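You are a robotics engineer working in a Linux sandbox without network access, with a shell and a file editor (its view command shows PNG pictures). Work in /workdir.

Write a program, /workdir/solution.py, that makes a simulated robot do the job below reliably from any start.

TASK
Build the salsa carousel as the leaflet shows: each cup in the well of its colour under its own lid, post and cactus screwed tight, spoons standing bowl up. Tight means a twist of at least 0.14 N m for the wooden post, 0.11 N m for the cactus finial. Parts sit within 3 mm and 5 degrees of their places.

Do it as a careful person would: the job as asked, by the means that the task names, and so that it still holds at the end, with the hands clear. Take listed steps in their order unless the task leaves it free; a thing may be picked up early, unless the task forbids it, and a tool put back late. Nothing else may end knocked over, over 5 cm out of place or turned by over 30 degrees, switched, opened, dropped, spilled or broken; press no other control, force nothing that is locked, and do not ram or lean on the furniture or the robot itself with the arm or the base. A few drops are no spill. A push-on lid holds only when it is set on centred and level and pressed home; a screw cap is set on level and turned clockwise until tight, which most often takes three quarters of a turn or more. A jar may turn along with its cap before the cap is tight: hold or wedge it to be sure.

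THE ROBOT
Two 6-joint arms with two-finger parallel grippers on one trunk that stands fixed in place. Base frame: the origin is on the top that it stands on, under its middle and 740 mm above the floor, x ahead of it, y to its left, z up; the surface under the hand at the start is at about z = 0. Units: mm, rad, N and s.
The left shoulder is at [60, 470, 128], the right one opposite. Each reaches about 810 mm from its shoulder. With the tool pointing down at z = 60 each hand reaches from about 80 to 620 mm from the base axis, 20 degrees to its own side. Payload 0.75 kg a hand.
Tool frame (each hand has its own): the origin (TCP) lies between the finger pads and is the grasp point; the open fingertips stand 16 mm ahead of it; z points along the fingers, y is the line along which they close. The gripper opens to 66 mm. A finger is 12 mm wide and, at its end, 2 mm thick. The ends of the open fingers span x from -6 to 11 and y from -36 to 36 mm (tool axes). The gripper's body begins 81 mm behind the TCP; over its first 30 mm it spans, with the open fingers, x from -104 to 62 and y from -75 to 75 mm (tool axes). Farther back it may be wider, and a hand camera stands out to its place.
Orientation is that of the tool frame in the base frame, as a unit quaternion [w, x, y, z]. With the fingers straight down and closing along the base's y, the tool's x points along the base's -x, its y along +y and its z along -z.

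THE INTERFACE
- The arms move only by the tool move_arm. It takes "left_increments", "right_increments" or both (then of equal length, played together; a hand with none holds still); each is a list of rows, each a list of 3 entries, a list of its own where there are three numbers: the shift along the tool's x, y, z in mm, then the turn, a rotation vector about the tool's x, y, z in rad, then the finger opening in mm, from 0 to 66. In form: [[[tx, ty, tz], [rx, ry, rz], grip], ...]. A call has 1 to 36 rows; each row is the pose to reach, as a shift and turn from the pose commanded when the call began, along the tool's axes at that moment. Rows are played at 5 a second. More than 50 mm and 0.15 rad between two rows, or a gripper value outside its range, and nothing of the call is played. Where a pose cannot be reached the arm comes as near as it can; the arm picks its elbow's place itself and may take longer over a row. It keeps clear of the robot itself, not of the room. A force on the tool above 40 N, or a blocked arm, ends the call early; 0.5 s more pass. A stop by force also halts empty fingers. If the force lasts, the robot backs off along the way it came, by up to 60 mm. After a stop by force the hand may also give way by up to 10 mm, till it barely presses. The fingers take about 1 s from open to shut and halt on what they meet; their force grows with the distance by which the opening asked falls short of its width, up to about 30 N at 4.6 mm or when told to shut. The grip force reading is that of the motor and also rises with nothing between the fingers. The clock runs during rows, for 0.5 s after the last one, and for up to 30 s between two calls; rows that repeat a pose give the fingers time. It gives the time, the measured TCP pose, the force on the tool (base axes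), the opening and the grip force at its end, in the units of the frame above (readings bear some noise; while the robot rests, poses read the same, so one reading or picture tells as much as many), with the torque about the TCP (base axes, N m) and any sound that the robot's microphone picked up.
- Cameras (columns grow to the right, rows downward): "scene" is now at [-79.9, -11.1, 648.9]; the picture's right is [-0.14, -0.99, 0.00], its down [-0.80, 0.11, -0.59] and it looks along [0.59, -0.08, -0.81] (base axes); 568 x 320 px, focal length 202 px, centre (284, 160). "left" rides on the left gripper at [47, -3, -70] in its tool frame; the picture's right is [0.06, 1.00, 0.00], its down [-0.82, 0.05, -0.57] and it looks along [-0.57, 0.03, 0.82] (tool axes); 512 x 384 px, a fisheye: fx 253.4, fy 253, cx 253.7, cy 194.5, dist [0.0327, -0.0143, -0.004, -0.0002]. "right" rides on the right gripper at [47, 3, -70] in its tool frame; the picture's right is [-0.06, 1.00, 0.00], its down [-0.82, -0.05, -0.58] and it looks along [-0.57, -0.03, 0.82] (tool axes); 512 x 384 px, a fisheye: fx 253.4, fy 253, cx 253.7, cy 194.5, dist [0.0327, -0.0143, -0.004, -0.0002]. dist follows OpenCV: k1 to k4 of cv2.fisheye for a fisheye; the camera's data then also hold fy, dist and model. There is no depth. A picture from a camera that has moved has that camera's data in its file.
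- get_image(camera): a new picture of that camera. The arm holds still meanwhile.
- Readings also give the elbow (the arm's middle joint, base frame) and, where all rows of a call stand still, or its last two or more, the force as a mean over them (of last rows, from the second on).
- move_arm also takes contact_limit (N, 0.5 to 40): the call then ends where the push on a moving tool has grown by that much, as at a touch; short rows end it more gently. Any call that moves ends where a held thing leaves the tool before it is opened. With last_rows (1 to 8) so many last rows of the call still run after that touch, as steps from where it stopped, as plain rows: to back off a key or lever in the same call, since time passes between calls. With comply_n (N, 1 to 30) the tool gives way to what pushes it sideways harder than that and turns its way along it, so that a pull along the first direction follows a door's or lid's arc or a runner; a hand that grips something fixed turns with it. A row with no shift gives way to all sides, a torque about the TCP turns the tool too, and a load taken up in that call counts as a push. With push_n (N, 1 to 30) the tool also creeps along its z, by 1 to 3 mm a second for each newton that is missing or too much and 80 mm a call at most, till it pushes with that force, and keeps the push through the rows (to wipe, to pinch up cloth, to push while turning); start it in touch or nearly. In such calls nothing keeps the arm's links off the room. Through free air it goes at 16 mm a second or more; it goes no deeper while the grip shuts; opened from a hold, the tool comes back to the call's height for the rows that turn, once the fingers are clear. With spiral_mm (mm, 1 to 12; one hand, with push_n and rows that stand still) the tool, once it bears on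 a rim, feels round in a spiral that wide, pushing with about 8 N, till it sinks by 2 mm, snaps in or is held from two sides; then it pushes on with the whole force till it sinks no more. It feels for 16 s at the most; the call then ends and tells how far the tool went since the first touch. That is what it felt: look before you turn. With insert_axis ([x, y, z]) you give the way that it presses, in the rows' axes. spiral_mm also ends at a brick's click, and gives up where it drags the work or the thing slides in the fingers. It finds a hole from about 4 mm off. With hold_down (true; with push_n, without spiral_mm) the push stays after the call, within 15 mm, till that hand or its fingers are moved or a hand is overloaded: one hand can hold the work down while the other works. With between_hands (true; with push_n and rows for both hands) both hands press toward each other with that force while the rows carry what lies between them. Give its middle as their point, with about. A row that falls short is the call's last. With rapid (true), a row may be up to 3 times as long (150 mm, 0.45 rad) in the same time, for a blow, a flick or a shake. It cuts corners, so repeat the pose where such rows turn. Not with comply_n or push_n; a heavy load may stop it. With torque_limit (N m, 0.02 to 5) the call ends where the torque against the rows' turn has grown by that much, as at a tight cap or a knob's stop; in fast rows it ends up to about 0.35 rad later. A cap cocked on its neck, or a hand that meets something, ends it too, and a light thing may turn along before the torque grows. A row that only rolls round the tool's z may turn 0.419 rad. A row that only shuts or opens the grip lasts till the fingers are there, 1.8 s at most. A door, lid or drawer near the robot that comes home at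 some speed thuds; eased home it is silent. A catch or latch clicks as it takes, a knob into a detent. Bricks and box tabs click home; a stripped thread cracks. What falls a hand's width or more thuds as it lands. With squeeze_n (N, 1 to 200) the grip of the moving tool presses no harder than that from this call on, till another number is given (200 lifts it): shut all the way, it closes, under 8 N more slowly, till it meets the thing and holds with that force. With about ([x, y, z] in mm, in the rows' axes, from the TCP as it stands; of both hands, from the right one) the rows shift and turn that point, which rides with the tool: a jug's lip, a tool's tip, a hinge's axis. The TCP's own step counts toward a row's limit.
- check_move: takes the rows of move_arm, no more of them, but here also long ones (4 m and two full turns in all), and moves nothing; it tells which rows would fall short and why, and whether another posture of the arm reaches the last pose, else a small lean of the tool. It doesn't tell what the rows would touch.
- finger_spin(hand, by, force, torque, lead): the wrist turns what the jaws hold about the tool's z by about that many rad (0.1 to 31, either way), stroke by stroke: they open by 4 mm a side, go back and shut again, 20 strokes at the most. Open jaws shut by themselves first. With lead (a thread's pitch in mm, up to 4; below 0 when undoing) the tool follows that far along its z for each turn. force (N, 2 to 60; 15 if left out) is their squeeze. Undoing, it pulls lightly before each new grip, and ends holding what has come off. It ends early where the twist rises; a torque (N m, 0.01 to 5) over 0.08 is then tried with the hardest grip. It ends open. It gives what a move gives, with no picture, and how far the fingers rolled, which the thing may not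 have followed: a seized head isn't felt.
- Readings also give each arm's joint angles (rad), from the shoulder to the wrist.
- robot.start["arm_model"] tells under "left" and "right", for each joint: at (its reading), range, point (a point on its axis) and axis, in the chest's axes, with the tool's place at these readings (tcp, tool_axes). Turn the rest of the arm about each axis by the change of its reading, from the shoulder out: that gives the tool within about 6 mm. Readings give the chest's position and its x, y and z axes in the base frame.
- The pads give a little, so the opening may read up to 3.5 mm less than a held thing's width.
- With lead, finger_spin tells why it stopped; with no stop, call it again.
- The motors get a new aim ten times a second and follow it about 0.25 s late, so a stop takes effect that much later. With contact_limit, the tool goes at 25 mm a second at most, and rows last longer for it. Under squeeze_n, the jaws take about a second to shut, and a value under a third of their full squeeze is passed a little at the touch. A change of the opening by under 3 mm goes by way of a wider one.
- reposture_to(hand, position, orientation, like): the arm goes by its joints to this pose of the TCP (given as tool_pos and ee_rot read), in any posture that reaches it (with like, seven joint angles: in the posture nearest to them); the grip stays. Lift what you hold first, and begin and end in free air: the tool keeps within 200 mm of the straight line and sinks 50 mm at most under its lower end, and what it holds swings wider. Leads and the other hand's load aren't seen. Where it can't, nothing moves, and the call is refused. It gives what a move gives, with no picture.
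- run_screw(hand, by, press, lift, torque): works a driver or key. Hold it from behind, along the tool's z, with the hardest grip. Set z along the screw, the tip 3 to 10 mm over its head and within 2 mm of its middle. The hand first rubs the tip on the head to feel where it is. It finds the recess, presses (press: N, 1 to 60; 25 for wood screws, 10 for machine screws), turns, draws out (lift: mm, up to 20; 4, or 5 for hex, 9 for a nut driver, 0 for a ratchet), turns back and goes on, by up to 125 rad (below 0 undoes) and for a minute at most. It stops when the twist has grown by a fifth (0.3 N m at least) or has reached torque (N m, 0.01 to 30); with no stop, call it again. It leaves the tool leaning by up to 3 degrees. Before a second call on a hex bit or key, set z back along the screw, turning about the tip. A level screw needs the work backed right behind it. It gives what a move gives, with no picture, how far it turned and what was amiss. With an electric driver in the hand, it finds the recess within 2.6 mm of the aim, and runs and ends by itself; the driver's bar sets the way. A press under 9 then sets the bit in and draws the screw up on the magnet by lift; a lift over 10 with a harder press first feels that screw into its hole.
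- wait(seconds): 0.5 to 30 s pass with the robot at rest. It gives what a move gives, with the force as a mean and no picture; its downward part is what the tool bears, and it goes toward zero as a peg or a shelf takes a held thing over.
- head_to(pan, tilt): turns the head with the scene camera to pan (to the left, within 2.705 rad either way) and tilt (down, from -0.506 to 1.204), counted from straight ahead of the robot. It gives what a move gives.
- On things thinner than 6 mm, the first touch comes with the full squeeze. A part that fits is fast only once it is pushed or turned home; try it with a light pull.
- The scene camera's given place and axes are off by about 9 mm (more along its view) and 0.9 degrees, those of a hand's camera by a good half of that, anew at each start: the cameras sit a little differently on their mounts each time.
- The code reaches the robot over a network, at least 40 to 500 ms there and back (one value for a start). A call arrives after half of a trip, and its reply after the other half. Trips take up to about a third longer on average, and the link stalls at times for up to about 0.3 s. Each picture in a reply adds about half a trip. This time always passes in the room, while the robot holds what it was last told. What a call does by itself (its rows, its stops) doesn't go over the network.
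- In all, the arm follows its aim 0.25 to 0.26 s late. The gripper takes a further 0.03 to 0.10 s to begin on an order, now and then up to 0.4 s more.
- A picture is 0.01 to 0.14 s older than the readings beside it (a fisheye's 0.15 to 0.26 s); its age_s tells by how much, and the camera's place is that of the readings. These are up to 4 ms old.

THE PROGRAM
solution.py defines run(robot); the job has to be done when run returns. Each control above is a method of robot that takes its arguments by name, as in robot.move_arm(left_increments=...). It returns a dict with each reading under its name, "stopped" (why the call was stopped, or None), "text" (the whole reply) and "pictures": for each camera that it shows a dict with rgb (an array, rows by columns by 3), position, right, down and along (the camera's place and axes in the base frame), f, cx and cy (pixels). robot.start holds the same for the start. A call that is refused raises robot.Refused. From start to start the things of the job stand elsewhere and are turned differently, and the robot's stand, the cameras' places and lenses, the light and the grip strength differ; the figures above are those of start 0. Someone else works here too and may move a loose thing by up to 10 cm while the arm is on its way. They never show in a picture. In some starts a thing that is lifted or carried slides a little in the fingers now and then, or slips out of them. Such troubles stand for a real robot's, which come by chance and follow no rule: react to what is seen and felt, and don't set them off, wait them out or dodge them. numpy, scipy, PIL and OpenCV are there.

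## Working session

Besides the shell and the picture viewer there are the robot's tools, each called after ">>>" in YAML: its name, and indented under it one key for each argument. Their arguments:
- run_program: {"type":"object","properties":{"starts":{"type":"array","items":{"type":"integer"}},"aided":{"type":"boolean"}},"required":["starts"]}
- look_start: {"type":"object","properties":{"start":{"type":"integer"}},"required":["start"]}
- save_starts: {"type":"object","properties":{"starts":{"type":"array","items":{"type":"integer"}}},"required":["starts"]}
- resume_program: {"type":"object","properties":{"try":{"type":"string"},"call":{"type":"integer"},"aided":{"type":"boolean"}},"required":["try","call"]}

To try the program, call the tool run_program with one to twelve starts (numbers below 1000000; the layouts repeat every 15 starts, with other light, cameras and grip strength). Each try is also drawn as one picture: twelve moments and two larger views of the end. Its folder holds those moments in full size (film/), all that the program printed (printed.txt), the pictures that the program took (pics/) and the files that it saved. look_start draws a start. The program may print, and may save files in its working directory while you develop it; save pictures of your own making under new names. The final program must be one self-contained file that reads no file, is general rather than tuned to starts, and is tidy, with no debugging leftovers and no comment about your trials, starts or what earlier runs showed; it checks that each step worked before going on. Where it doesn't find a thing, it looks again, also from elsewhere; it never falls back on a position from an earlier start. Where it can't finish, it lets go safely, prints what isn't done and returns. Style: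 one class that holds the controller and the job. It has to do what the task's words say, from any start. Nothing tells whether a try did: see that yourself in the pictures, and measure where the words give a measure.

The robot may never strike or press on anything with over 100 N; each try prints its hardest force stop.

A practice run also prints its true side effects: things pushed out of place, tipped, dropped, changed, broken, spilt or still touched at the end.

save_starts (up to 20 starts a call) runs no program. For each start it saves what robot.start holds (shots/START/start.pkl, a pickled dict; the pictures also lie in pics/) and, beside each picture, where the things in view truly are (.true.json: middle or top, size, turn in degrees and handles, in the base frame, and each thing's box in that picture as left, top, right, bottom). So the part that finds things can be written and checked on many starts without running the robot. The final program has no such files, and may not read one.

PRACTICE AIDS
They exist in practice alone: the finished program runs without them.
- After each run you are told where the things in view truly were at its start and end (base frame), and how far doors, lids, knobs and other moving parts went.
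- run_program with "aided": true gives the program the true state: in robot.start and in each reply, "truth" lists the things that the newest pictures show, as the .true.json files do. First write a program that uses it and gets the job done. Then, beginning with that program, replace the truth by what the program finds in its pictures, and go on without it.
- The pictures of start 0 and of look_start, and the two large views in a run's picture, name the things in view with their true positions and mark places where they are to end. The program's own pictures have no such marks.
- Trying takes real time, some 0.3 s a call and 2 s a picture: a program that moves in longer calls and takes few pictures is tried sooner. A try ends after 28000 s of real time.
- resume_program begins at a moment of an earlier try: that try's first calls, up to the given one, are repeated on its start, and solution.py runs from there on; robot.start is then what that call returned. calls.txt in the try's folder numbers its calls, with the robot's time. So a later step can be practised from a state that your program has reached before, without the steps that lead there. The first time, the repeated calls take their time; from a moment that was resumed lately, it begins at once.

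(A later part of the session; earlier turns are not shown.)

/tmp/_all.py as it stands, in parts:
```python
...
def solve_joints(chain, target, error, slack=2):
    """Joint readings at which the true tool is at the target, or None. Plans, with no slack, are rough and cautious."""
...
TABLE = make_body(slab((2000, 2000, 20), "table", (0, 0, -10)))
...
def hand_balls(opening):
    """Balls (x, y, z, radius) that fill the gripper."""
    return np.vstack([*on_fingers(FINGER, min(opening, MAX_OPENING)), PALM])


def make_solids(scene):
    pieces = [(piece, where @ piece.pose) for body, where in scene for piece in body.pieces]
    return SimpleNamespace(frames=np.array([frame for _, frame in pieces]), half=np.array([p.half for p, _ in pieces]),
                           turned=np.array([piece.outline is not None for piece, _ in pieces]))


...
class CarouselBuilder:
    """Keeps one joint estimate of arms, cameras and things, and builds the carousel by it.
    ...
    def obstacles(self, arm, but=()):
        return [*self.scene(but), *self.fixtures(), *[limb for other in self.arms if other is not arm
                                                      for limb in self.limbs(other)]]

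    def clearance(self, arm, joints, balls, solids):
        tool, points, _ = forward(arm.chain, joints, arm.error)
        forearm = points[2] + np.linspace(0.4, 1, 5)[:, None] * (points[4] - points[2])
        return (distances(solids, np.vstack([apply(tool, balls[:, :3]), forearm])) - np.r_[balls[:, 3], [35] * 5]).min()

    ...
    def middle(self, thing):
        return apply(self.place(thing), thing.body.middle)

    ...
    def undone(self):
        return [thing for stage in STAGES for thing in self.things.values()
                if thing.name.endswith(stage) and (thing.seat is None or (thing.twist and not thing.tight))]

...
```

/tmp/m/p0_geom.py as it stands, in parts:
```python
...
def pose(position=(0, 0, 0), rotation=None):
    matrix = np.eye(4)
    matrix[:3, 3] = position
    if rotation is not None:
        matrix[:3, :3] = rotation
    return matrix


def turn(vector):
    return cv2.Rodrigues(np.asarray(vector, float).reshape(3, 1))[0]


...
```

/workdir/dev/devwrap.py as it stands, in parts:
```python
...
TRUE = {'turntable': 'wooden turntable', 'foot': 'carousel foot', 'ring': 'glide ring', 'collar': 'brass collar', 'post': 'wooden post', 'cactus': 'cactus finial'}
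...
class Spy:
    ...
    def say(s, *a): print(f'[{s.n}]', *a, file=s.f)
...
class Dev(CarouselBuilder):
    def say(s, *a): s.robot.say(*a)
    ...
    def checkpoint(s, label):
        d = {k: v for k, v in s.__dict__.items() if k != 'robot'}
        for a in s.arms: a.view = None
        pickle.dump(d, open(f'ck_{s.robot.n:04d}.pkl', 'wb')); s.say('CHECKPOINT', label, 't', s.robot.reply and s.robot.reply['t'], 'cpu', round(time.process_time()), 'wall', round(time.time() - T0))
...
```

```bash
cd /workdir/dev; cat p5_est.py
```

```text
class CarouselBuilder:
    """Keeps one joint estimate of arms, cameras and things, and builds the carousel by it.

    The estimate is a tree of nodes with a common covariance. A node's parent is the table (None),
    the arm that carries it or the thing that it sits on.
    """

    def __init__(self, robot):
        self.robot, self.nodes, self.covariance = robot, [], np.zeros((0, 0))
        self.neck = self.add_node("neck", None, np.eye(4), np.zeros(6))
        self.head = self.add_node("scene", self.neck, np.eye(4), [6, 6, 9, 0.01, 0.01, 0.01])
        self.arms = [self.add_arm(name, robot.start) for name in ("left", "right")]
        self.things = {details["name"]: self.add_thing(details) for details in inventory()}
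        self.spoons = [thing for thing in self.things.values() if thing.body is SPOON]
        self.dice, self.setbacks, self.unchecked = np.random.default_rng(0), 0, False
        self.read(robot.start)

    # ----- The estimate

    def add_node(self, name, parent, relative, sigma, chain=None, **details):
        first = len(self.covariance)
        self.covariance = block_diag(self.covariance, np.diag(np.square(sigma)))
        self.nodes.append(SimpleNamespace(name=name, parent=parent, relative=relative, chain=chain,
                                          slots=slice(first, len(self.covariance)), **details))
        return self.nodes[-1]

    def add_arm(self, name, start):
        model = start["arm_model"][name]
        chain, joints = make_chain(model, np.array(start["chest position"])), np.array(model["at"])[JOINTS]
        arm = self.add_node(name, None, forward(chain, joints)[0], ERROR_SIGMA, chain, error=NO_ERROR.copy(),
                            joints=joints, command=joints, expected=joints, sense=np.zeros(6), opening=MAX_OPENING,
                            held=None, family=None, grasp=None, view=None, jacobian=None)
        arm.mount = inverse(arm.relative) @ make_view(start["pictures"][name]).pose
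        arm.camera = self.add_node(name, arm, arm.mount, [5, 5, 5, 0.008, 0.008, 0.008])
        return arm

    def add_thing(self, details):
        thing = self.add_node(parent=None, relative=np.eye(4), sigma=np.zeros(6), found=False, confirmed=False, seen=None,
                              seat=None, turned=False, tight=False, astray=False, refuted=[], origin=None, goal=None,
                              **details)
        thing.marker = thing
        return thing

    def place(self, node):
        return np.eye(4) if node is None else self.place(node.parent) @ node.relative

    def lineage(self, node):
        return [] if node is None else [node, *self.lineage(node.parent)]

    def sensitivity(self, node, other):
        """How errors in the estimate move a node against another, as a twist about the first."""
        about, jacobian = self.place(node)[:3, 3], np.zeros((6, len(self.covariance)))
        for sign, link in [(1, link) for link in self.lineage(node)] + [(-1, link) for link in self.lineage(other)]:
            where = self.place(link)
            if link.chain and link.jacobian is None:
                link.jacobian = error_jacobian(link.chain, link.joints, link.error)
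            own = link.jacobian if link.chain else np.kron(np.eye(2), where[:3, :3])
            jacobian[:, link.slots] += sign * np.vstack([own[:3] - skew(about - where[:3, 3]) @ own[3:], own[3:]])
        return jacobian

    def spread(self, node, other):
        jacobian = self.sensitivity(node, other)
        return jacobian @ self.covariance @ jacobian.T

    def tie(self, node, other, measured, information, pull=0):
        """Iterated Kalman update by a measured pose of one node in the frame of another."""
        total = np.zeros(len(self.covariance))
        for _ in range(2):
            jacobian = self.sensitivity(node, other)
            miss = twist_between(self.place(node), self.place(other) @ measured) + jacobian @ total
            cross = self.covariance @ jacobian.T
            gain = cross @ np.linalg.inv(np.eye(6) + information @ jacobian @ cross)
            step = gain @ (information @ miss + pull) - total
            total += step
            for each in self.nodes:
                if each.chain:
                    each.error = each.error + step[each.slots]
                    each.relative = forward(each.chain, each.joints, each.error)[0]
                    each.jacobian = each.jacobian if abs(step[each.slots][OFFSETS]).max() < 0.003 else None
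                else:
                    each.relative = each.relative @ pose(step[each.slots][:3], turn(step[each.slots][3:]))
        self.covariance -= gain @ information @ cross.T
        self.covariance = (self.covariance + self.covariance.T) / 2

    def attach(self, node, parent):
        where, change = self.place(node), np.eye(len(self.covariance))
        change[node.slots] = np.kron(np.eye(2), where[:3, :3].T) @ self.sensitivity(node, parent)
        node.parent, node.relative = parent, inverse(self.place(parent)) @ where
        self.covariance = change @ self.covariance @ change.T

    def loosen(self, node, sigma, frame=None):
        """Allows for a movement of the node by about this twist, in a frame's axes or else the base's."""
        if node.chain:
            slots, effect = slice(node.slots.start + DRIFT.start, node.slots.stop), np.eye(6)
        else:
            frame = inverse(self.place(node)) @ (pose(self.place(node)[:3, 3]) if frame is None else frame)
            slots, effect = node.slots, np.kron(np.eye(2), frame[:3, :3])
            effect[:3, 3:] = skew(frame[:3, 3]) @ frame[:3, :3]
        self.covariance[slots, slots] += effect @ np.diag(np.square(sigma)) @ effect.T

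    def put(self, thing, parent, relative, sigma):
        """Forgets all that was known about where a thing is."""
        self.covariance[thing.slots], self.covariance[:, thing.slots] = 0, 0
        thing.parent, thing.relative, thing.found, thing.confirmed = parent, relative, True, False
        self.loosen(thing, sigma)

    def set_joints(self, arm, joints):
        """The arm's small, unmodelled error fades and builds up anew as it moves."""
        moved = twist_between(arm.relative, forward(arm.chain, joints, arm.error)[0])
        kept = np.exp(-np.linalg.norm(moved * [1, 1, 1, 150, 150, 150]) / 150)
        drift = slice(arm.slots.start + DRIFT.start, arm.slots.stop)
        arm.error[DRIFT] *= kept
        self.covariance[drift] *= kept
        self.covariance[:, drift] *= kept
        self.loosen(arm, DRIFT_SIGMA * np.sqrt(1 - kept ** 2))
        arm.joints, arm.relative = joints, forward(arm.chain, joints, arm.error)[0]
        arm.jacobian = arm.jacobian if kept > 0.98 else None

    def read(self, reply):
        for arm in self.arms:
            rotation = Rotation.from_quat(np.roll(reply[f"{arm.name}_ee_rot"], -1)).as_matrix()
            self.set_joints(arm, refine_joints(arm.chain, np.array(reply[f"{arm.name}_joint angles"])[JOINTS],
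                                               pose(reply[f"{arm.name}_tool_pos"], rotation), 0.00035, 0.001))
            arm.width = reply[f"{arm.name}_gripper_width"]
        return reply

    def scene(self, but=()):
        return [(thing.body, self.place(thing)) for thing in self.things.values() if thing.found and thing not in but]

    def limbs(self, arm):
        points = forward(arm.chain, arm.joints, arm.error)[1]
        return [(HAND, arm.relative), *[(LINK, pose(points[a], align(UP, unit(points[b] - points[a]))))
                                        for a, b in ((1, 2), (2, 4))]]

    def stands(self):
        return [(MAST, np.eye(4)), *[(ARM_BASE, pose(arm.chain.points[0] * [1, 1, 0])) for arm in self.arms]]

    # ----- Looking

    def photograph(self, arm=None):
        """A picture by an arm's camera, or by the head's, with the robot left out of it."""
        camera = arm.camera if arm else self.head
        view = make_view(self.robot.get_image(camera=camera.name)["pictures"][camera.name])
        if arm:
            self.set_joints(arm, refine_joints(arm.chain, arm.joints, view.pose @ inverse(arm.mount), 0.003, 0.0002))
        else:
            self.neck.relative = view.pose
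        view.camera, view.pose = camera, self.place(camera)
        for hull in FINGER_HULLS if arm else ():
            for finger in on_fingers(hull, arm.width):
                blind_out(view, apply(arm.relative, finger), 3)
        for body, where in self.stands() + [limb for other in self.arms if other is not arm for limb in self.limbs(other)]:
            for piece in body.pieces:
                blind_out(view, apply(where, rim_points(piece)), 1)
        develop(view)
        return view

    def fit_fingers(self, arm):
        view = make_view(self.robot.get_image(camera=arm.name)["pictures"][arm.name])
        develop(view)
        view.pose = self.place(arm.camera)
        spread = self.spread(arm, arm.camera) + np.diag([0.3] * 3 + [0.002] * 3) ** 2
        fits = [fit_pose(view, lambda where: finger_edges(view, where, arm.width), arm.relative @ pose(guess), spread,
                         coarse) for guess in product([0], (-6, 0, 6), (-10, 0, 10)) for coarse in ((7,), (18, 12, 7))]
        return max(fits, key=lambda fit: fit.share)

    def calibrate_camera(self, arm):
        """Finds how the camera sits on the hand, once the fingers' outline agrees at two openings."""
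        mounts = []
        for number, opening in enumerate((66, 36, 52, 28, 60, 42, 66, 32)):
            if number > 2:
                self.travel(arm, self.parking(arm) + [0, 0, 0, 0, 0.4, (number - 5) * 0.9])
            self.play(arm, [], opening, rests=4)
            fit = self.fit_fingers(arm)
            if fit.share > 0.5:
                mounts.append(inverse(fit.pose) @ self.place(arm.camera))
                if any(np.linalg.norm((mount - mounts[-1])[:3, 3]) < 1 for mount in mounts[:-1]):
                    self.accept(arm, arm.camera, fit, np.diag([0.15] * 3 + [0.002] * 3) ** 2)
                    return
        raise RuntimeError(f"the {arm.name} camera does not make out the fingers")

    def accept(self, node, camera, fit, floor):
        """Takes a fitted pose into the estimate, trusting it no further than the shapes are true.

        A surprising fit means that the thing has moved, unless the spindle holds it: then only the turntable counts.
        """
        damping = np.linalg.inv(np.eye(6) + fit.information @ floor)
        information, pull = damping @ fit.information, damping @ fit.pull
        measured, miss = inverse(self.place(camera)) @ fit.pose, twist_between(self.place(node), fit.pose)
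        surprise = miss @ np.linalg.solve(np.eye(6) + information @ self.spread(node, camera), information @ miss)
        if surprise > 25 and not node.chain:
            rigid = node.seat is not None and node.host in ON_AXIS and (node.tight or not node.twist)
            if rigid and node is not node.parent.marker:
                return surprise
            resting = rigid or (node.parent is None and self.place(node)[2, 2] > 0.99)
            self.loosen(node.parent if rigid else node, abs(miss) * ([1, 1, 0, 0, 0, 1] if resting else 1))
            if camera.parent.chain and node.parent is not camera.parent:
                self.loosen(camera.parent, 2 * DRIFT_SIGMA)
        self.tie(node, camera, measured, information, pull)
        return surprise

    def masked(self, view, thing):
        """The view without the other things. One that has gone astray may show in front of them by its colour."""
        view, colour = copy(view), thing.marker.colour
        showing, alike = (likeness(view.tint, colour) > 0.45) & thing.astray, likeness(TINTS, colour) > 0.35
        for other in self.things.values():
            if other.found and thing not in self.lineage(other):
                for piece in other.body.pieces:
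                    distinct = other.name != "leaflet" and not alike[piece.material].any()
                    blind_out(view, apply(self.place(other), rim_points(piece)), 0, showing & distinct)
        return view

    def observe(self, view, thing, doubts=(1.0,)):
        """Measures a thing where it should be, give or take the doubts in mm. None if it is not in view.

        A thing whose own edges show poorly still counts as there if what sits on it does.
        """
        view.pose, where = self.place(view.camera), self.place(thing)
        sight = apply(where, thing.body.middle) - view.pose[:3, 3]
        pixel, along = np.linalg.norm(sight) / view.focal[0], np.outer(unit(sight), unit(sight))
        if visible(view, project(view, apply(where, thing.body.points))).mean() < 0.2:
            return None
        others, fit = self.scene(but=[thing]), None
        for doubt in doubts:
            spread = self.spread(thing, view.camera) + np.diag(np.repeat([doubt, 0.02 * doubt], 3)) ** 2
            blur = np.sqrt(np.linalg.eigvalsh((np.eye(3) - along) @ spread[:3, :3] @ (np.eye(3) - along))[-1])
            guesses = [(where, spread)]
            if blur > 4 * pixel and unit(sight)[2] < -0.4 and thing.parent is None:
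                score, shift = match_template(self.masked(view, thing), self.with_riders(thing, where), 3 * blur)
                known = block_diag((4 * pixel) ** 2 * (np.eye(3) + 15 * along), np.eye(3))
                if score > 0.3:
                    guesses.insert(0, (pose(shift) @ where, np.linalg.inv(np.linalg.inv(spread) + np.linalg.inv(known))))
            if fit and fit.share < 0.55 and len(thing.yaws) > 1:
                guesses += [(spin(degrees, where[:3, 3]) @ where, spread) for degrees in (-6, 6, -12, 12)]
            for guess in guesses:
                for body in thing.looks if fit is None or fit.share < 0.78 else ():
                    trial = fit_pose(view, lambda at: body_edges(view, body, at, others), *guess)
                    fit = trial if fit is None or trial.share > fit.share + 0.08 else fit
            if fit.share > 0.78:
                break
        if fit.information is None:
            return None
        if fit.share >= (0.42 if thing.astray and thing.parent is None else 0.5):
            coarseness, between_strokes = 0.25 * pixel / thing.body.bound, thing.turned and not thing.tight
            self.accept(thing, view.camera, fit, (1 + 15 * between_strokes) * block_diag(
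                (0.1 + 0.3 * pixel) ** 2 * np.eye(3) + (coarseness + 0.003) ** 2 * sight @ sight * along,
                (coarseness + 0.004) ** 2 * np.eye(3)))
        elif not any(rider.seen and rider.confirmed for rider in self.riders(thing)):
            return False
        thing.confirmed |= view.camera is not self.head and (lean_of(where) < 30 or pixel < 1.1)
        return True

    def riders(self, thing):
        return [other for other in self.things.values() if thing in self.lineage(other.parent)]

    def with_riders(self, thing, where):
        """The thing at this pose, with all that sits on it."""
        change = where @ inverse(self.place(thing))
        return [(each.body, change @ self.place(each)) for each in (thing, *self.riders(thing))]

    def look(self, arm, *wanted):
        """Measures all that is near a hand's camera. Tells whether the wanted things are where they should be."""
        view = self.photograph(arm)
        sizes = {name: thing.body.bound / np.linalg.norm(apply(self.place(thing), thing.body.middle) - view.pose[:3, 3])
                 for name, thing in self.things.items() if thing.found and thing.marker is thing and name != "leaflet"}
        for thing in self.things.values():
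            thing.seen = None
        for name in sorted(sizes, key=sizes.get, reverse=True):
            thing = self.things[name]
            near = np.linalg.norm(self.place(thing)[:3, 3] - view.pose[:3, 3]) < (300 if thing.confirmed else 400)
            thing.seen = self.observe(view, thing, (1, 5)) if thing in wanted else self.observe(view, thing) if near else None
        for thing in wanted:
            thing.seen = self.observe(view, thing, [2]) if thing.seen is False else thing.seen
        arm.view = view
        return all(thing.seen for thing in wanted)

    def search(self, view, thing, least=0.5):
        """Looks for a thing all over the table. One that has gone astray may lie, or rest on others."""
        view, solids = self.masked(view, thing), make_solids([*self.scene([thing]), *self.stands()])
        marker, options = thing.marker, stances(thing, thing.astray or thing.twist > 0)
        best, middle = (least, None), apply(inverse(self.place(thing)) @ self.place(marker), marker.body.middle)
        for spot in colour_spots(view, marker.colour, min(thing.body.bound, 60), min(middle[2], 100), 5 + 15 // len(options)):
            for stance, height in product(options, (0, 35, 70) if thing.astray and thing.grips else (0,)):
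                centre = at_height(view, project(view, spot), min(apply(stance, middle)[2], 100) + height)
                if height and distances(solids, np.array([[*centre[:2], height]]))[0] > 20:
                    continue
                where, shift = pose((*(centre - apply(stance, middle))[:2], height)) @ stance, None
                for reach in (0.8 * thing.body.bound, 40):
                    if shift is None or np.linalg.norm(shift) > 40:
                        score, shift = match_template(view, self.with_riders(thing, where), reach)
                        where = pose(shift) @ where
                score -= 0.3 * any(strides(where, each, np.repeat([20, 0.4], 3)) < 1 for each in thing.refuted)
                score -= 0.04 * (lean_of(stance) > 1) + height / 1000 + 0.07 * np.sqrt(off_table(view, apply(where, middle)))
                if score > best[0]:
                    best = score, where
        if best[1] is None:
            return False
        where = pose(match_template(view, self.with_riders(thing, best[1]), 10)[1]) @ best[1]
        if thing.astray and thing.grips and distances(solids, apply(where, thing.body.points)).min() < 8:
            self.put(thing, None, where, [20, 20, 12, 0.3, 0.3, 0.3])
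        elif lean_of(where) > 1:
            self.put(thing, None, where, [20, 20, 3, 0.25, 0.25, 0.3])
            self.bed_down(thing)
        else:
            self.put(thing, None, where, [20, 20, 0.1, 0.001, 0.001, 0.2 if len(marker.yaws) > 1 else 0.01])
        return True

    def bed_down(self, thing):
        """Takes into the estimate that both ends of a thing on its side touch the table."""
        where, upper = self.place(thing), thing.body.points[:, 2] > thing.body.middle[2]
        if abs(lean_of(where) - 90) < 10:
            ends = np.array([min(apply(where, thing.body.points[half]), key=UP.dot) for half in (upper, ~upper)])
            rise = np.hstack([[UP, UP], np.cross(ends - where[:3, 3], UP)])
            self.tie(thing, None, where, 2 * rise.T @ rise, -2 * rise.T @ ends[:, 2])

    def survey(self):
        """Finds the things with the head's camera, from several angles if need be."""
        for spoon, hole in zip(self.spoons, RACK_HOLES):
            self.put(spoon, self.things["rack"], hole, [0.5, 0.5, 0.5, 0.03, 0.03, 0.1])
            spoon.found = False
        for pan, tilt in HEAD_ANGLES:
            missing = [thing for thing in self.things.values() if not thing.found and thing not in self.spoons]
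            if not missing:
                break
            self.read(self.robot.head_to(pan=pan, tilt=tilt))
            view = self.photograph()
            for least, thing in product((0.75, 0.5, 0.35), missing):
                if not thing.found and self.search(view, thing, min(least, POOR_MATCHES.get(thing.name, 1))):
                    self.observe(view, thing, [0])
                for spoon in self.spoons:
                    spoon.found = self.things["rack"].found
```

```bash
cd /workdir/dev; cat p6_move.py; cat build.py; cat s3.py | head -40; cat ed.py; cat w.sh
```

```text
    # ----- Moving

    def play(self, arm, path, opening=None, rests=1, free=True, slack=False, **options):
        """Leads the arm through these joint readings, commanding ahead by what friction holds back.

        After a free move, what the arm falls short by counts as its sag. Otherwise it stays as a push.
        With slack the lead is taken back at the end, so that the arm does not creep when its load changes.
        """
        arm.opening = arm.opening if opening is None else min(opening, MAX_OPENING)
        commands = [arm.command]
        for joints in path:
            change = (joints - arm.expected) * (abs(joints - arm.expected) > 0.0004)
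            sense = np.where(change, np.sign(change), arm.sense)
            start, end = commands[-1], commands[-1] + change + (sense - arm.sense) * friction_lag(joints)
            count = int(strides(forward(arm.chain, start)[0], forward(arm.chain, end)[0]) / 1.12) + 1
            commands += list(np.linspace(start, end, count + 1)[1:])
            arm.expected, arm.sense = arm.expected + change, sense
        if slack:
            commands.append(commands[-1] - arm.sense * friction_lag(arm.joints))
            arm.sense = np.zeros(6)
        commands = commands[1:] + commands[-1:] * rests
        while commands:
            origin, rows = inverse(forward(arm.chain, arm.command)[0]), []
            while commands and len(rows) < 36 and (not rows or np.linalg.norm(rows[-1][1]) < 2.8):
                arm.command = commands.pop(0)
                step = origin @ forward(arm.chain, arm.command)[0]
                rows.append([step[:3, 3].tolist(), turn_vector(step[:3, :3]).tolist(), float(arm.opening)])
            reply = self.read(self.robot.move_arm(**{f"{arm.name}_increments": rows}, **options))
            behind = strides(*[forward(arm.chain, joints)[0] for joints in (arm.command, arm.joints)])
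            if reply["stopped"] or "out of reach" in reply["text"] or behind > 1.3:
                arm.command, arm.expected, arm.sense = arm.joints, arm.joints, np.zeros(6)
                if options or not path:
                    return reply
                raise RuntimeError(f"the {arm.name} arm was stopped: {reply['stopped'] or 'it fell short'}")
        if free:
            arm.expected = arm.joints
        return reply

    def joint_path(self, arm, corners):
        path = []
        for start, end in zip(corners, corners[1:]):
            tools = [forward(arm.chain, joints)[0] for joints in np.linspace(start, end, 7)]
            length = 6 * max(strides(a, b) for a, b in zip(tools, tools[1:]))
            path += [start + part * (end - start) for part in eased(length)] if length > 1e-6 else []
        return path

    def joints_for(self, arm, tool):
        joints = solve_joints(arm.chain, tool, arm.error)
        if joints is None:
            raise RuntimeError(f"a pose is beyond the {arm.name} arm")
        return joints

    def aimed(self, arm):
        """Where the tool would be if it bore on nothing."""
        return forward(arm.chain, arm.expected, arm.error)[0]

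    def slide(self, arm, *targets, step=12.0, **options):
        """Moves the tool along straight lines, by step mm a row."""
        corners = [self.aimed(arm), *targets]
        return self.play(arm, [self.joints_for(arm, twisted(start, part * twist_between(start, end)))
                               for start, end in zip(corners, targets)
                               for part in eased(max(strides(start, end, np.repeat([step, 0.1], 3)), 0.01))], **options)

    def orbit(self, arm, centre, degrees, step, **options):
        """Swings the tool round an upright axis, by step degrees a row, as far as it reaches."""
        postures = [solve_joints(arm.chain, spin(part * degrees, centre) @ self.aimed(arm), arm.error, 1)
                    for part in eased(abs(degrees) / step)]
        return self.play(arm, list(takewhile(lambda joints: joints is not None, postures)), **options)

    def home_in(self, arm, target, tolerance, depth_tolerance):
        """Comes slowly down to the target. Friction holds the joints alike each time, so a second go corrects the first."""
        for run_up in (7, 10, 13, 13):
            miss = twist_between(arm.relative, target)
            if np.linalg.norm(np.r_[miss[:2], 40 * miss[3:]]) < tolerance and abs(miss[2]) < depth_tolerance:
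                return
            self.slide(arm, *([pose(run_up * UP) @ target] if miss[2] > -5 else []), target, step=3.5)

    def relax(self, arm):
        """Takes back any push on what the hand bears on, so that it stays put when it lets go."""
        sense, arm.sense = arm.sense, np.sign(arm.joints - arm.expected)
        self.play(arm, [(arm.expected + arm.joints) / 2, arm.joints])
        arm.sense = sense

    # ----- Finding room

    def fixtures(self):
        return self.stands() + [(SHOULDER_ROOM, pose(arm.chain.points[0] * [1, 1, 0])) for arm in self.arms]

    def obstacles(self, arm, but=()):
        return [*self.scene(but), *self.fixtures(), *[limb for other in self.arms if other is not arm
                                                      for limb in self.limbs(other)]]

    def clearance(self, arm, joints, balls, solids):
        tool, points, _ = forward(arm.chain, joints, arm.error)
        forearm = points[2] + np.linspace(0.4, 1, 5)[:, None] * (points[4] - points[2])
        return (distances(solids, np.vstack([apply(tool, balls[:, :3]), forearm])) - np.r_[balls[:, 3], [35] * 5]).min()

    def retreats(self, arm, joints):
        """Postures higher up and drawn in toward the shoulder, each with the length of the way there."""
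        tool, points, _ = forward(arm.chain, joints, arm.error)
        inward = unit((points[0] - points[4]) * [1, 1, 0])
        yield 0, joints
        for height in (20, 45, 75, 115, 165, 230):
            postures = [(height + pull, solve_joints(arm.chain, pose(height * UP + pull * inward) @ tool, arm.error, 0))
                        for pull in (0, 20, 45, 80, 120) if pull < 2 * height]
            yield from [each for each in postures if each[1] is not None][::3]
            backward = solve_joints(arm.chain, tool @ pose(-height * UP), arm.error, 0)
            if backward is not None and tool[2, 2] > -0.97:
                yield height + 15, backward

    def travel(self, arm, joints, opening=None):
        """Takes the arm, and what it holds, to a posture by the lowest way that is clear.

        Long ways pass above the height of loose things, which may have been moved.
        """
        balls = hand_balls(max(arm.width, opening or 0))
        if arm.held:
            balls = np.vstack([balls, np.pad(apply(arm.held.relative, arm.held.body.points), ((0, 0), (0, 1)))])
        far = np.linalg.norm((forward(arm.chain, joints, arm.error)[0] - arm.relative)[:2, 3]) > 70
        around, aloft = (make_solids([*self.obstacles(arm, [arm.held]), (TABLE, pose(floor * UP))])
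                         for floor in (0, far * (26 if arm.held else 66)))

        def room(start, end, solids, enough):
            least = np.inf
            for posture in [start, *self.joint_path(arm, [start, (start + end) / 2, end]), end]:
                least = min(least, self.clearance(arm, posture, balls, solids))
                if least < enough:
                    break
            return least

        ends = []
        for end in (arm.joints, joints):
            tightest = min(self.clearance(arm, end, balls, around) - 1.5, 6)
            ends.append([each for each in self.retreats(arm, end) if room(end, each[1], around, tightest) >= tightest])
        best = 1, None
        for (_, first), (_, second) in sorted(product(*ends), key=lambda pair: pair[0][0] + pair[1][0]):
            least = room(first, second, aloft, best[0] + 1)
            if least >= best[0] + 1:
                best = least, [first, second]
            if least >= TRAVEL_ROOM:
                break
        if best[1] is None:
            raise RuntimeError(f"the {arm.name} arm finds no clear way")
        self.play(arm, self.joint_path(arm, [arm.expected, *best[1], joints]), opening, rests=2)

    def parking(self, arm):
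        return self.joints_for(arm, pose((330, arm.chain.points[0][1], 250), DOWN))

    def park(self, but=None):
        for arm in self.arms:
            if arm is not but and abs(self.parking(arm) - arm.joints).max() > 0.15:
                self.travel(arm, self.parking(arm))

    def touching(self, thing, where):
        points = apply(where, thing.body.points)
        return [other for other in self.things.values() if other.found and other is not thing
                and distances(make_solids([(other.body, self.place(other))]), points).min() < 2]

    def surroundings(self, near, without=()):
        """The solids that the fingers may come right up to, and those that the hand should keep away from."""
        return (make_solids([(TABLE, np.eye(4)), *[(thing.body, self.place(thing)) for thing in near]]),
                make_solids([*self.scene([*near, *without]), *self.fixtures()]))

    def posture_cost(self, arm, tools, opening, close, apart, slack=0):
        """How awkward the worst of these tool poses is; infinite unless all of them are in reach and clear."""
        postures, balls = [], hand_balls(opening)
        if (apply(tools[0], balls[:, :3])[:, 2] - balls[:, 3]).min() + slack < 0:
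            return np.inf
        for tool in tools:
            postures.append(solve_joints(arm.chain, tool, arm.error, slack))
            if postures[-1] is None or abs(postures[-1] - postures[-2:][0]).max() > 0.9:
                return np.inf
        cost = 0.0
        for joints in postures:
            room = self.clearance(arm, joints, balls, apart) + slack
            if room < 2.5 or self.clearance(arm, joints, balls, close) + slack < 0.3:
                return np.inf
            strain = max(0.65 - joints[2], joints[2] - 2.35, 0)
            cost = max(cost, 12 / room + 8 * strain + 0.3 * abs(joints[5]) + 0.5 * abs(joints[3]))
        return cost

    def hover(self, point, distance, aslant=False):
        """Aims a hand at a point from about this far, or further. Gives the arm, or None."""
        best, solids = (np.inf, None, None), self.surroundings([])
        for arm, tilt, further in product(self.arms, (0, 20, -20, 40, -40, 55)[2 * aslant:], (0, 50, 110)):
            cost = np.linalg.norm(arm.chain.points[0] - point) / 200 + abs(tilt) / 20 + further / 50
            for azimuth in ROUND[::2] if cost < best[0] else ():
                tool = pose(point) @ grasp_pose(grip(0, 0, (), pad=(distance + further) * UP), azimuth, tilt)
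                total = cost + self.posture_cost(arm, [tool], MAX_OPENING, *solids) + self.dice.uniform(0, 3 * aslant)
                if total < best[0] and tool[2, 3] > 100:
                    best = total, arm, tool
        _, arm, tool = best
        if arm:
            self.park(but=arm)
            self.travel(arm, self.joints_for(arm, tool), MAX_OPENING)
        return arm
import glob,sys,os
d=os.path.dirname(os.path.abspath(__file__))
src=''.join(open(f).read() for f in sorted(glob.glob(d+'/p[0-9]_*.py')))
if len(sys.argv)>1 and sys.argv[1]!='final':
    resume=None
    if len(sys.argv)>2: resume=glob.glob(f'/workdir/runs/{sys.argv[2]}*/ck_{int(sys.argv[3]):04d}.pkl')[0]
    src+=open(d+'/devwrap.py').read()+f'RESUME = {resume!r}\n'+open(f'{d}/{sys.argv[1]}.py').read()
compile(src,'solution.py','exec'); open('/workdir/solution.py','w').write(src); print(len(src.split('\n')),'lines')
def script(b):
    if RESUME is None:
        b.persist(b.prepare); b.checkpoint('prepared'); b.persist(b.tour); b.checkpoint('toured')
        for stage in STAGES[:3]:
            while b.pending(stage): b.persist(b.advance, stage); b.checkpoint(stage)
        return
    for stage in STAGES:
        while b.pending(stage): b.persist(b.advance, stage); b.checkpoint(stage)
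def sub(f,a,b,n=1):
    s=open(f).read(); assert s.count(a)>=1,(f,a); open(f,'w').write(s.replace(a,b) if n==0 else s.replace(a,b,n))

def swap(f,start,end,new):
    s=open(f).read(); a=s.index(start); b=s.index(end,a) if end else len(s); open(f,'w').write(s[:a]+new+s[b:])
#!/bin/bash
# w.sh RUN FROM TO [noplay]
awk -F'[][]' -v a=$2 -v b=$3 '$2>=a && $2<=b' /workdir/runs/$1/dev.txt | { [ -n "$4" ] && grep -v "  play" || cat; } | sed -E 's/ yaws.*//; s/ Tz.*//' | cut -c1-${W:-200}
```

```bash
cd /workdir/dev; time timeout 550 python3 mock.py 2 2>&1 | tail -15 | cut -c1-200; grep -l -i "slip\|left the" /workdir/runs/*/dev.txt | head -30; grep -h "TEXT" /workdir/runs/01[5-8]*/dev.txt | grep -iv "torque\|twist" | sed -E 's/^\[[0-9]+\] //' | cut -c1-160 | sort | uniq -c | sort -rn | head -20
```

```text
2 OK 70 s cpu 537 s; riing:l0/1.1 tuble:l0/0.8 colar:l0/0.8 blcup:r0/0.9 grcup:r12/2.5 yecup:r12/3.0 recup:r24/4.1 bllid:l24/2.9 yelid:l12/1.8 relid:r24/3.3 grlid:r0/1.2 poost:l0/0.9 (post l0/2.3) cat
/workdir/runs/010_start1/dev.txt
/workdir/runs/010_start19/dev.txt
/workdir/runs/014_start43/dev.txt
/workdir/runs/015_start36/dev.txt
/workdir/runs/015_start45/dev.txt
/workdir/runs/015_start58/dev.txt
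/workdir/runs/016_start60/dev.txt
/workdir/runs/018_start44/dev.txt
/workdir/runs/018_start46/dev.txt
/workdir/runs/018_start48/dev.txt
      4 TEXT move_arm stopped in row 9 (left hand): the held thing left the tool; the commanded pose is now the measured one ['stopped in row 9 (left hand): the held th
      1 TEXT move_arm stopped in row 8 (right hand): the held thing left the tool; the commanded pose is now the measured one ['stopped in row 8 (right hand): the held 
      1 TEXT move_arm stopped in row 4 (left hand): the held thing left the tool; the commanded pose is now the measured one ['stopped in row 4 (left hand): the held th
      1 TEXT move_arm stopped in row 12 (left hand): the held thing left the tool; the commanded pose is now the measured one ['stopped in row 12 (left hand): the held 
      1 TEXT move_arm stopped in row 10 (right hand): the held thing left the tool; the commanded pose is now the measured one ['stopped in row 10 (right hand): the hel
      1 TEXT move_arm stopped in row 10 (right hand): the held thing left the tool; the commanded pose is now the measured one ['heard: thud', 'stopped in row 10 (right
real	1m10.818s
user	1m10.589s
sys	0m0.067s
```

```bash
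cd /workdir/dev; cat > s4.py <<'EOF'
# fault injection for rehearsal only: the fingers open in mid-travel
_Dev = Dev
class Dev(_Dev):
    def insert(s, arm, host, seat):
        if not hasattr(s, 'rng'):
            s.rng = np.random.default_rng(int(abs(sum(s.robot.start['left_tool_pos']) * 1000 + s.robot.start['pictures']['scene']['rgb'].sum()))); s.dropped = set(); s.skipped = set()
        t = arm.held; s.dropping = False
        if t.name.endswith(('cup', 'lid')) and t.name not in s.dropped and host is not None:
            s.dropped.add(t.name); s.dropping = s.rng.uniform() < 0.55
        return super().insert(arm, host, seat)
    def play(s, arm, path, opening=None, rests=1, free=True, **o):
        if getattr(s, 'dropping', False) and arm.held and len(path) > 5:
            s.dropping = False; k = int(len(path) * s.rng.uniform(0.3, 0.85)); t = arm.held
            super().play(arm, path[:k], rests=1); rest = path[k:k + 4]; mode = 'plain'
            if s.rng.uniform() < 0.6:
                solids = make_solids([*s.obstacles(arm, [t]), (TABLE, np.eye(4))]); balls = hand_balls(66)
                for a in s.rng.permutation([0.7, -0.7, 1.0, -1.0, 1.3, -1.3]):
                    tools = [arm.relative @ pose(rotation=turn([0, a * f, 0])) for f in np.linspace(0.1, 1, 10)]
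                    qs = [solve_joints(arm.chain, x, arm.error) for x in tools]
                    if all(q is not None and s.clearance(arm, q, balls, solids) > 15 for q in qs) and abs(np.diff([arm.joints, *qs], axis=0)).max() < 0.4:
                        super().play(arm, qs, rests=1); rest = []; mode = f'tilt {a}'; break
            s.say('DROP', t.name, mode, 'from', s.middle(t))
            super().play(arm, rest, min(66, arm.width + 14), rests=4); super().play(arm, [], 0, rests=5)
            raise RuntimeError('rehearsed slip')
        return super().play(arm, path, opening, rests, free, **o)
    def lose(s, t):
        x = s.robot.truth.get(TRUE.get(t.name)); s.say('truth', t.name, x and (x['centre'], x['tilt'])); return super().lose(t)
    def persist(s, step):
        r = CarouselBuilder.persist(s, lambda: s.logged(step)); s.checkpoint('left ' + str(len(s.undone())))
        if s.undone() and s.undone()[0].name == 'post' or s.robot.reply['t'] > 3000: raise KeyError('dev: stop')
        return r
    def logged(s, step):
        if s.setbacks >= 7: raise KeyError('dev: enough setbacks')
        try: return step()
        except (RuntimeError, ValueError, cv2.error, s.robot.Refused) as e: s.say('SETBACK', repr(e), ' < '.join(f.name for f in traceback.extract_tb(e.__traceback__)[::-1][:6])); raise
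EOF
python3 build.py s4; head -30 p0_geom.py; sed -n 1,60p mock.py | cut -c1-200
```

```text
2091 lines
"""Builds the salsa carousel with two arms, guided by the head and hand cameras."""
from copy import copy
from itertools import combinations, islice, product, takewhile
from types import SimpleNamespace

import cv2
import numpy as np
from scipy.linalg import block_diag
from scipy.spatial.transform import Rotation

# ---------------------------------------------------------------------------------------------
# Poses: 4 x 4 matrices in mm. A twist is (shift, rotation vector) about a given point.

UP = np.array([0.0, 0.0, 1.0])


def pose(position=(0, 0, 0), rotation=None):
    matrix = np.eye(4)
    matrix[:3, 3] = position
    if rotation is not None:
        matrix[:3, :3] = rotation
    return matrix


def turn(vector):
    return cv2.Rodrigues(np.asarray(vector, float).reshape(3, 1))[0]


def turn_vector(rotation):
    return Rotation.from_matrix(rotation).as_rotvec()
"""Dry run of the planning on the surveyed layouts, with a flawless robot."""
from lib import *
import traceback,io,contextlib
LAY=pickle.load(open('/workdir/dev/layouts.pkl','rb')); ST=pickle.load(open('/workdir/shots/1/start.pkl','rb'))
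class Mock(CarouselBuilder):
    def __init__(s,lay):
        super().__init__(SimpleNamespace(start=ST,Refused=KeyError)); s.notes=[]; s.rows=0
        for n,t in s.things.items():
            if t in s.spoons: s.put(t,s.things['rack'],RACK_HOLES[s.spoons.index(t)],np.zeros(6))
            else: s.put(t,None,lay[n],np.zeros(6))
            t.confirmed=True
        for a in s.arms: a.joints=a.expected=a.command=s.parking(a); a.relative=forward(a.chain,a.joints)[0]
    def play(s,arm,path,opening=None,rests=1,free=True,slack=False,**o):
        if opening is not None: arm.opening=min(opening,66); arm.width=arm.opening or arm.family.width
        s.rows+=len(path)+rests+2.5
        if len(path):
            assert abs(np.diff([arm.joints,*path],axis=0)).max()<.6,'jump'
            arm.joints=arm.expected=path[-1]; arm.relative=forward(arm.chain,arm.joints)[0]
        return {'stopped':None}
    def look(s,arm,*w):
        for t in w: t.seen=t.confirmed=True
        return True
    def tie(s,*a): pass
    def attach(s,n,p): w=s.place(n); n.parent,n.relative=p,inverse(s.place(p))@w
    def relax(s,arm): pass
    def lower(s,arm,host,seat): s.slide(arm,s.over(arm,host,seat,0),step=3); return 0
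    def pick(s,p): s.notes.append(f"{p.thing.name.replace(' ','')[:2]+p.thing.name[-3:]}:{p.arm.name[0]}{np.degrees(np.arccos(min(1,-p.grasp[2,2]))):.0f}/{p.cost:.1f}"); super().pick(p)
    def crank(s,d): s.notes.append(f'CRANK{d:.0f}'); super().crank(d)
    def set_aside(s,t,g=None): s.notes.append('ASIDE' if g else 'CLEAR'); return super().set_aside(t,g)
    def plan_sweep(s,t,f,m):
        p=super().plan_sweep(t,f,m); s.notes.append('('+(f"{t.name[:4]} {p.arm.name[0]}{np.degrees(np.arccos(min(1,-p.grasp[2,2]))):.0f}/{p.cost:.1f}" if p else 'none')+')'); return p
    def persist(s,step,*a):
        def logged(*a):
            try: return step(*a)
            except RuntimeError as e: s.notes.append('!!'+'<'.join(f.name for f in traceback.extract_tb(e.__traceback__)[::-1][:4])); raise
        return super().persist(logged,*a)
    def tighten(s,t):
        p=s.plan_sweep(t,t.screw_grips,[spin(-d,s.place(t)[:3,3]) for d in range(30,181,30)])
        if p is None: raise RuntimeError('no screw grasp')
        s.reach_for(p); s.withdraw(p.arm); t.tight=True
def dry(k,lay,hook=None):
    b=Mock(lay); t0=time.time(); out=io.StringIO()
    try:
        with contextlib.redirect_stdout(out):
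            while b.undone() or b.unchecked:
                if not b.persist(b.advance): raise RuntimeError
                if hook and hook(b): break
        r='OK'
    except RuntimeError as e: r='FAILED'
    except Exception: r=traceback.format_exc()
    print(k,r,round(time.time()-t0),'s cpu',round(b.rows/5),'s;',' '.join(b.notes),sorted(set(out.getvalue().split('\n')[:-1])),flush=True); return b
if __name__=='__main__':
    for k in map(int,sys.argv[1:]): dry(k,LAY[k])
```

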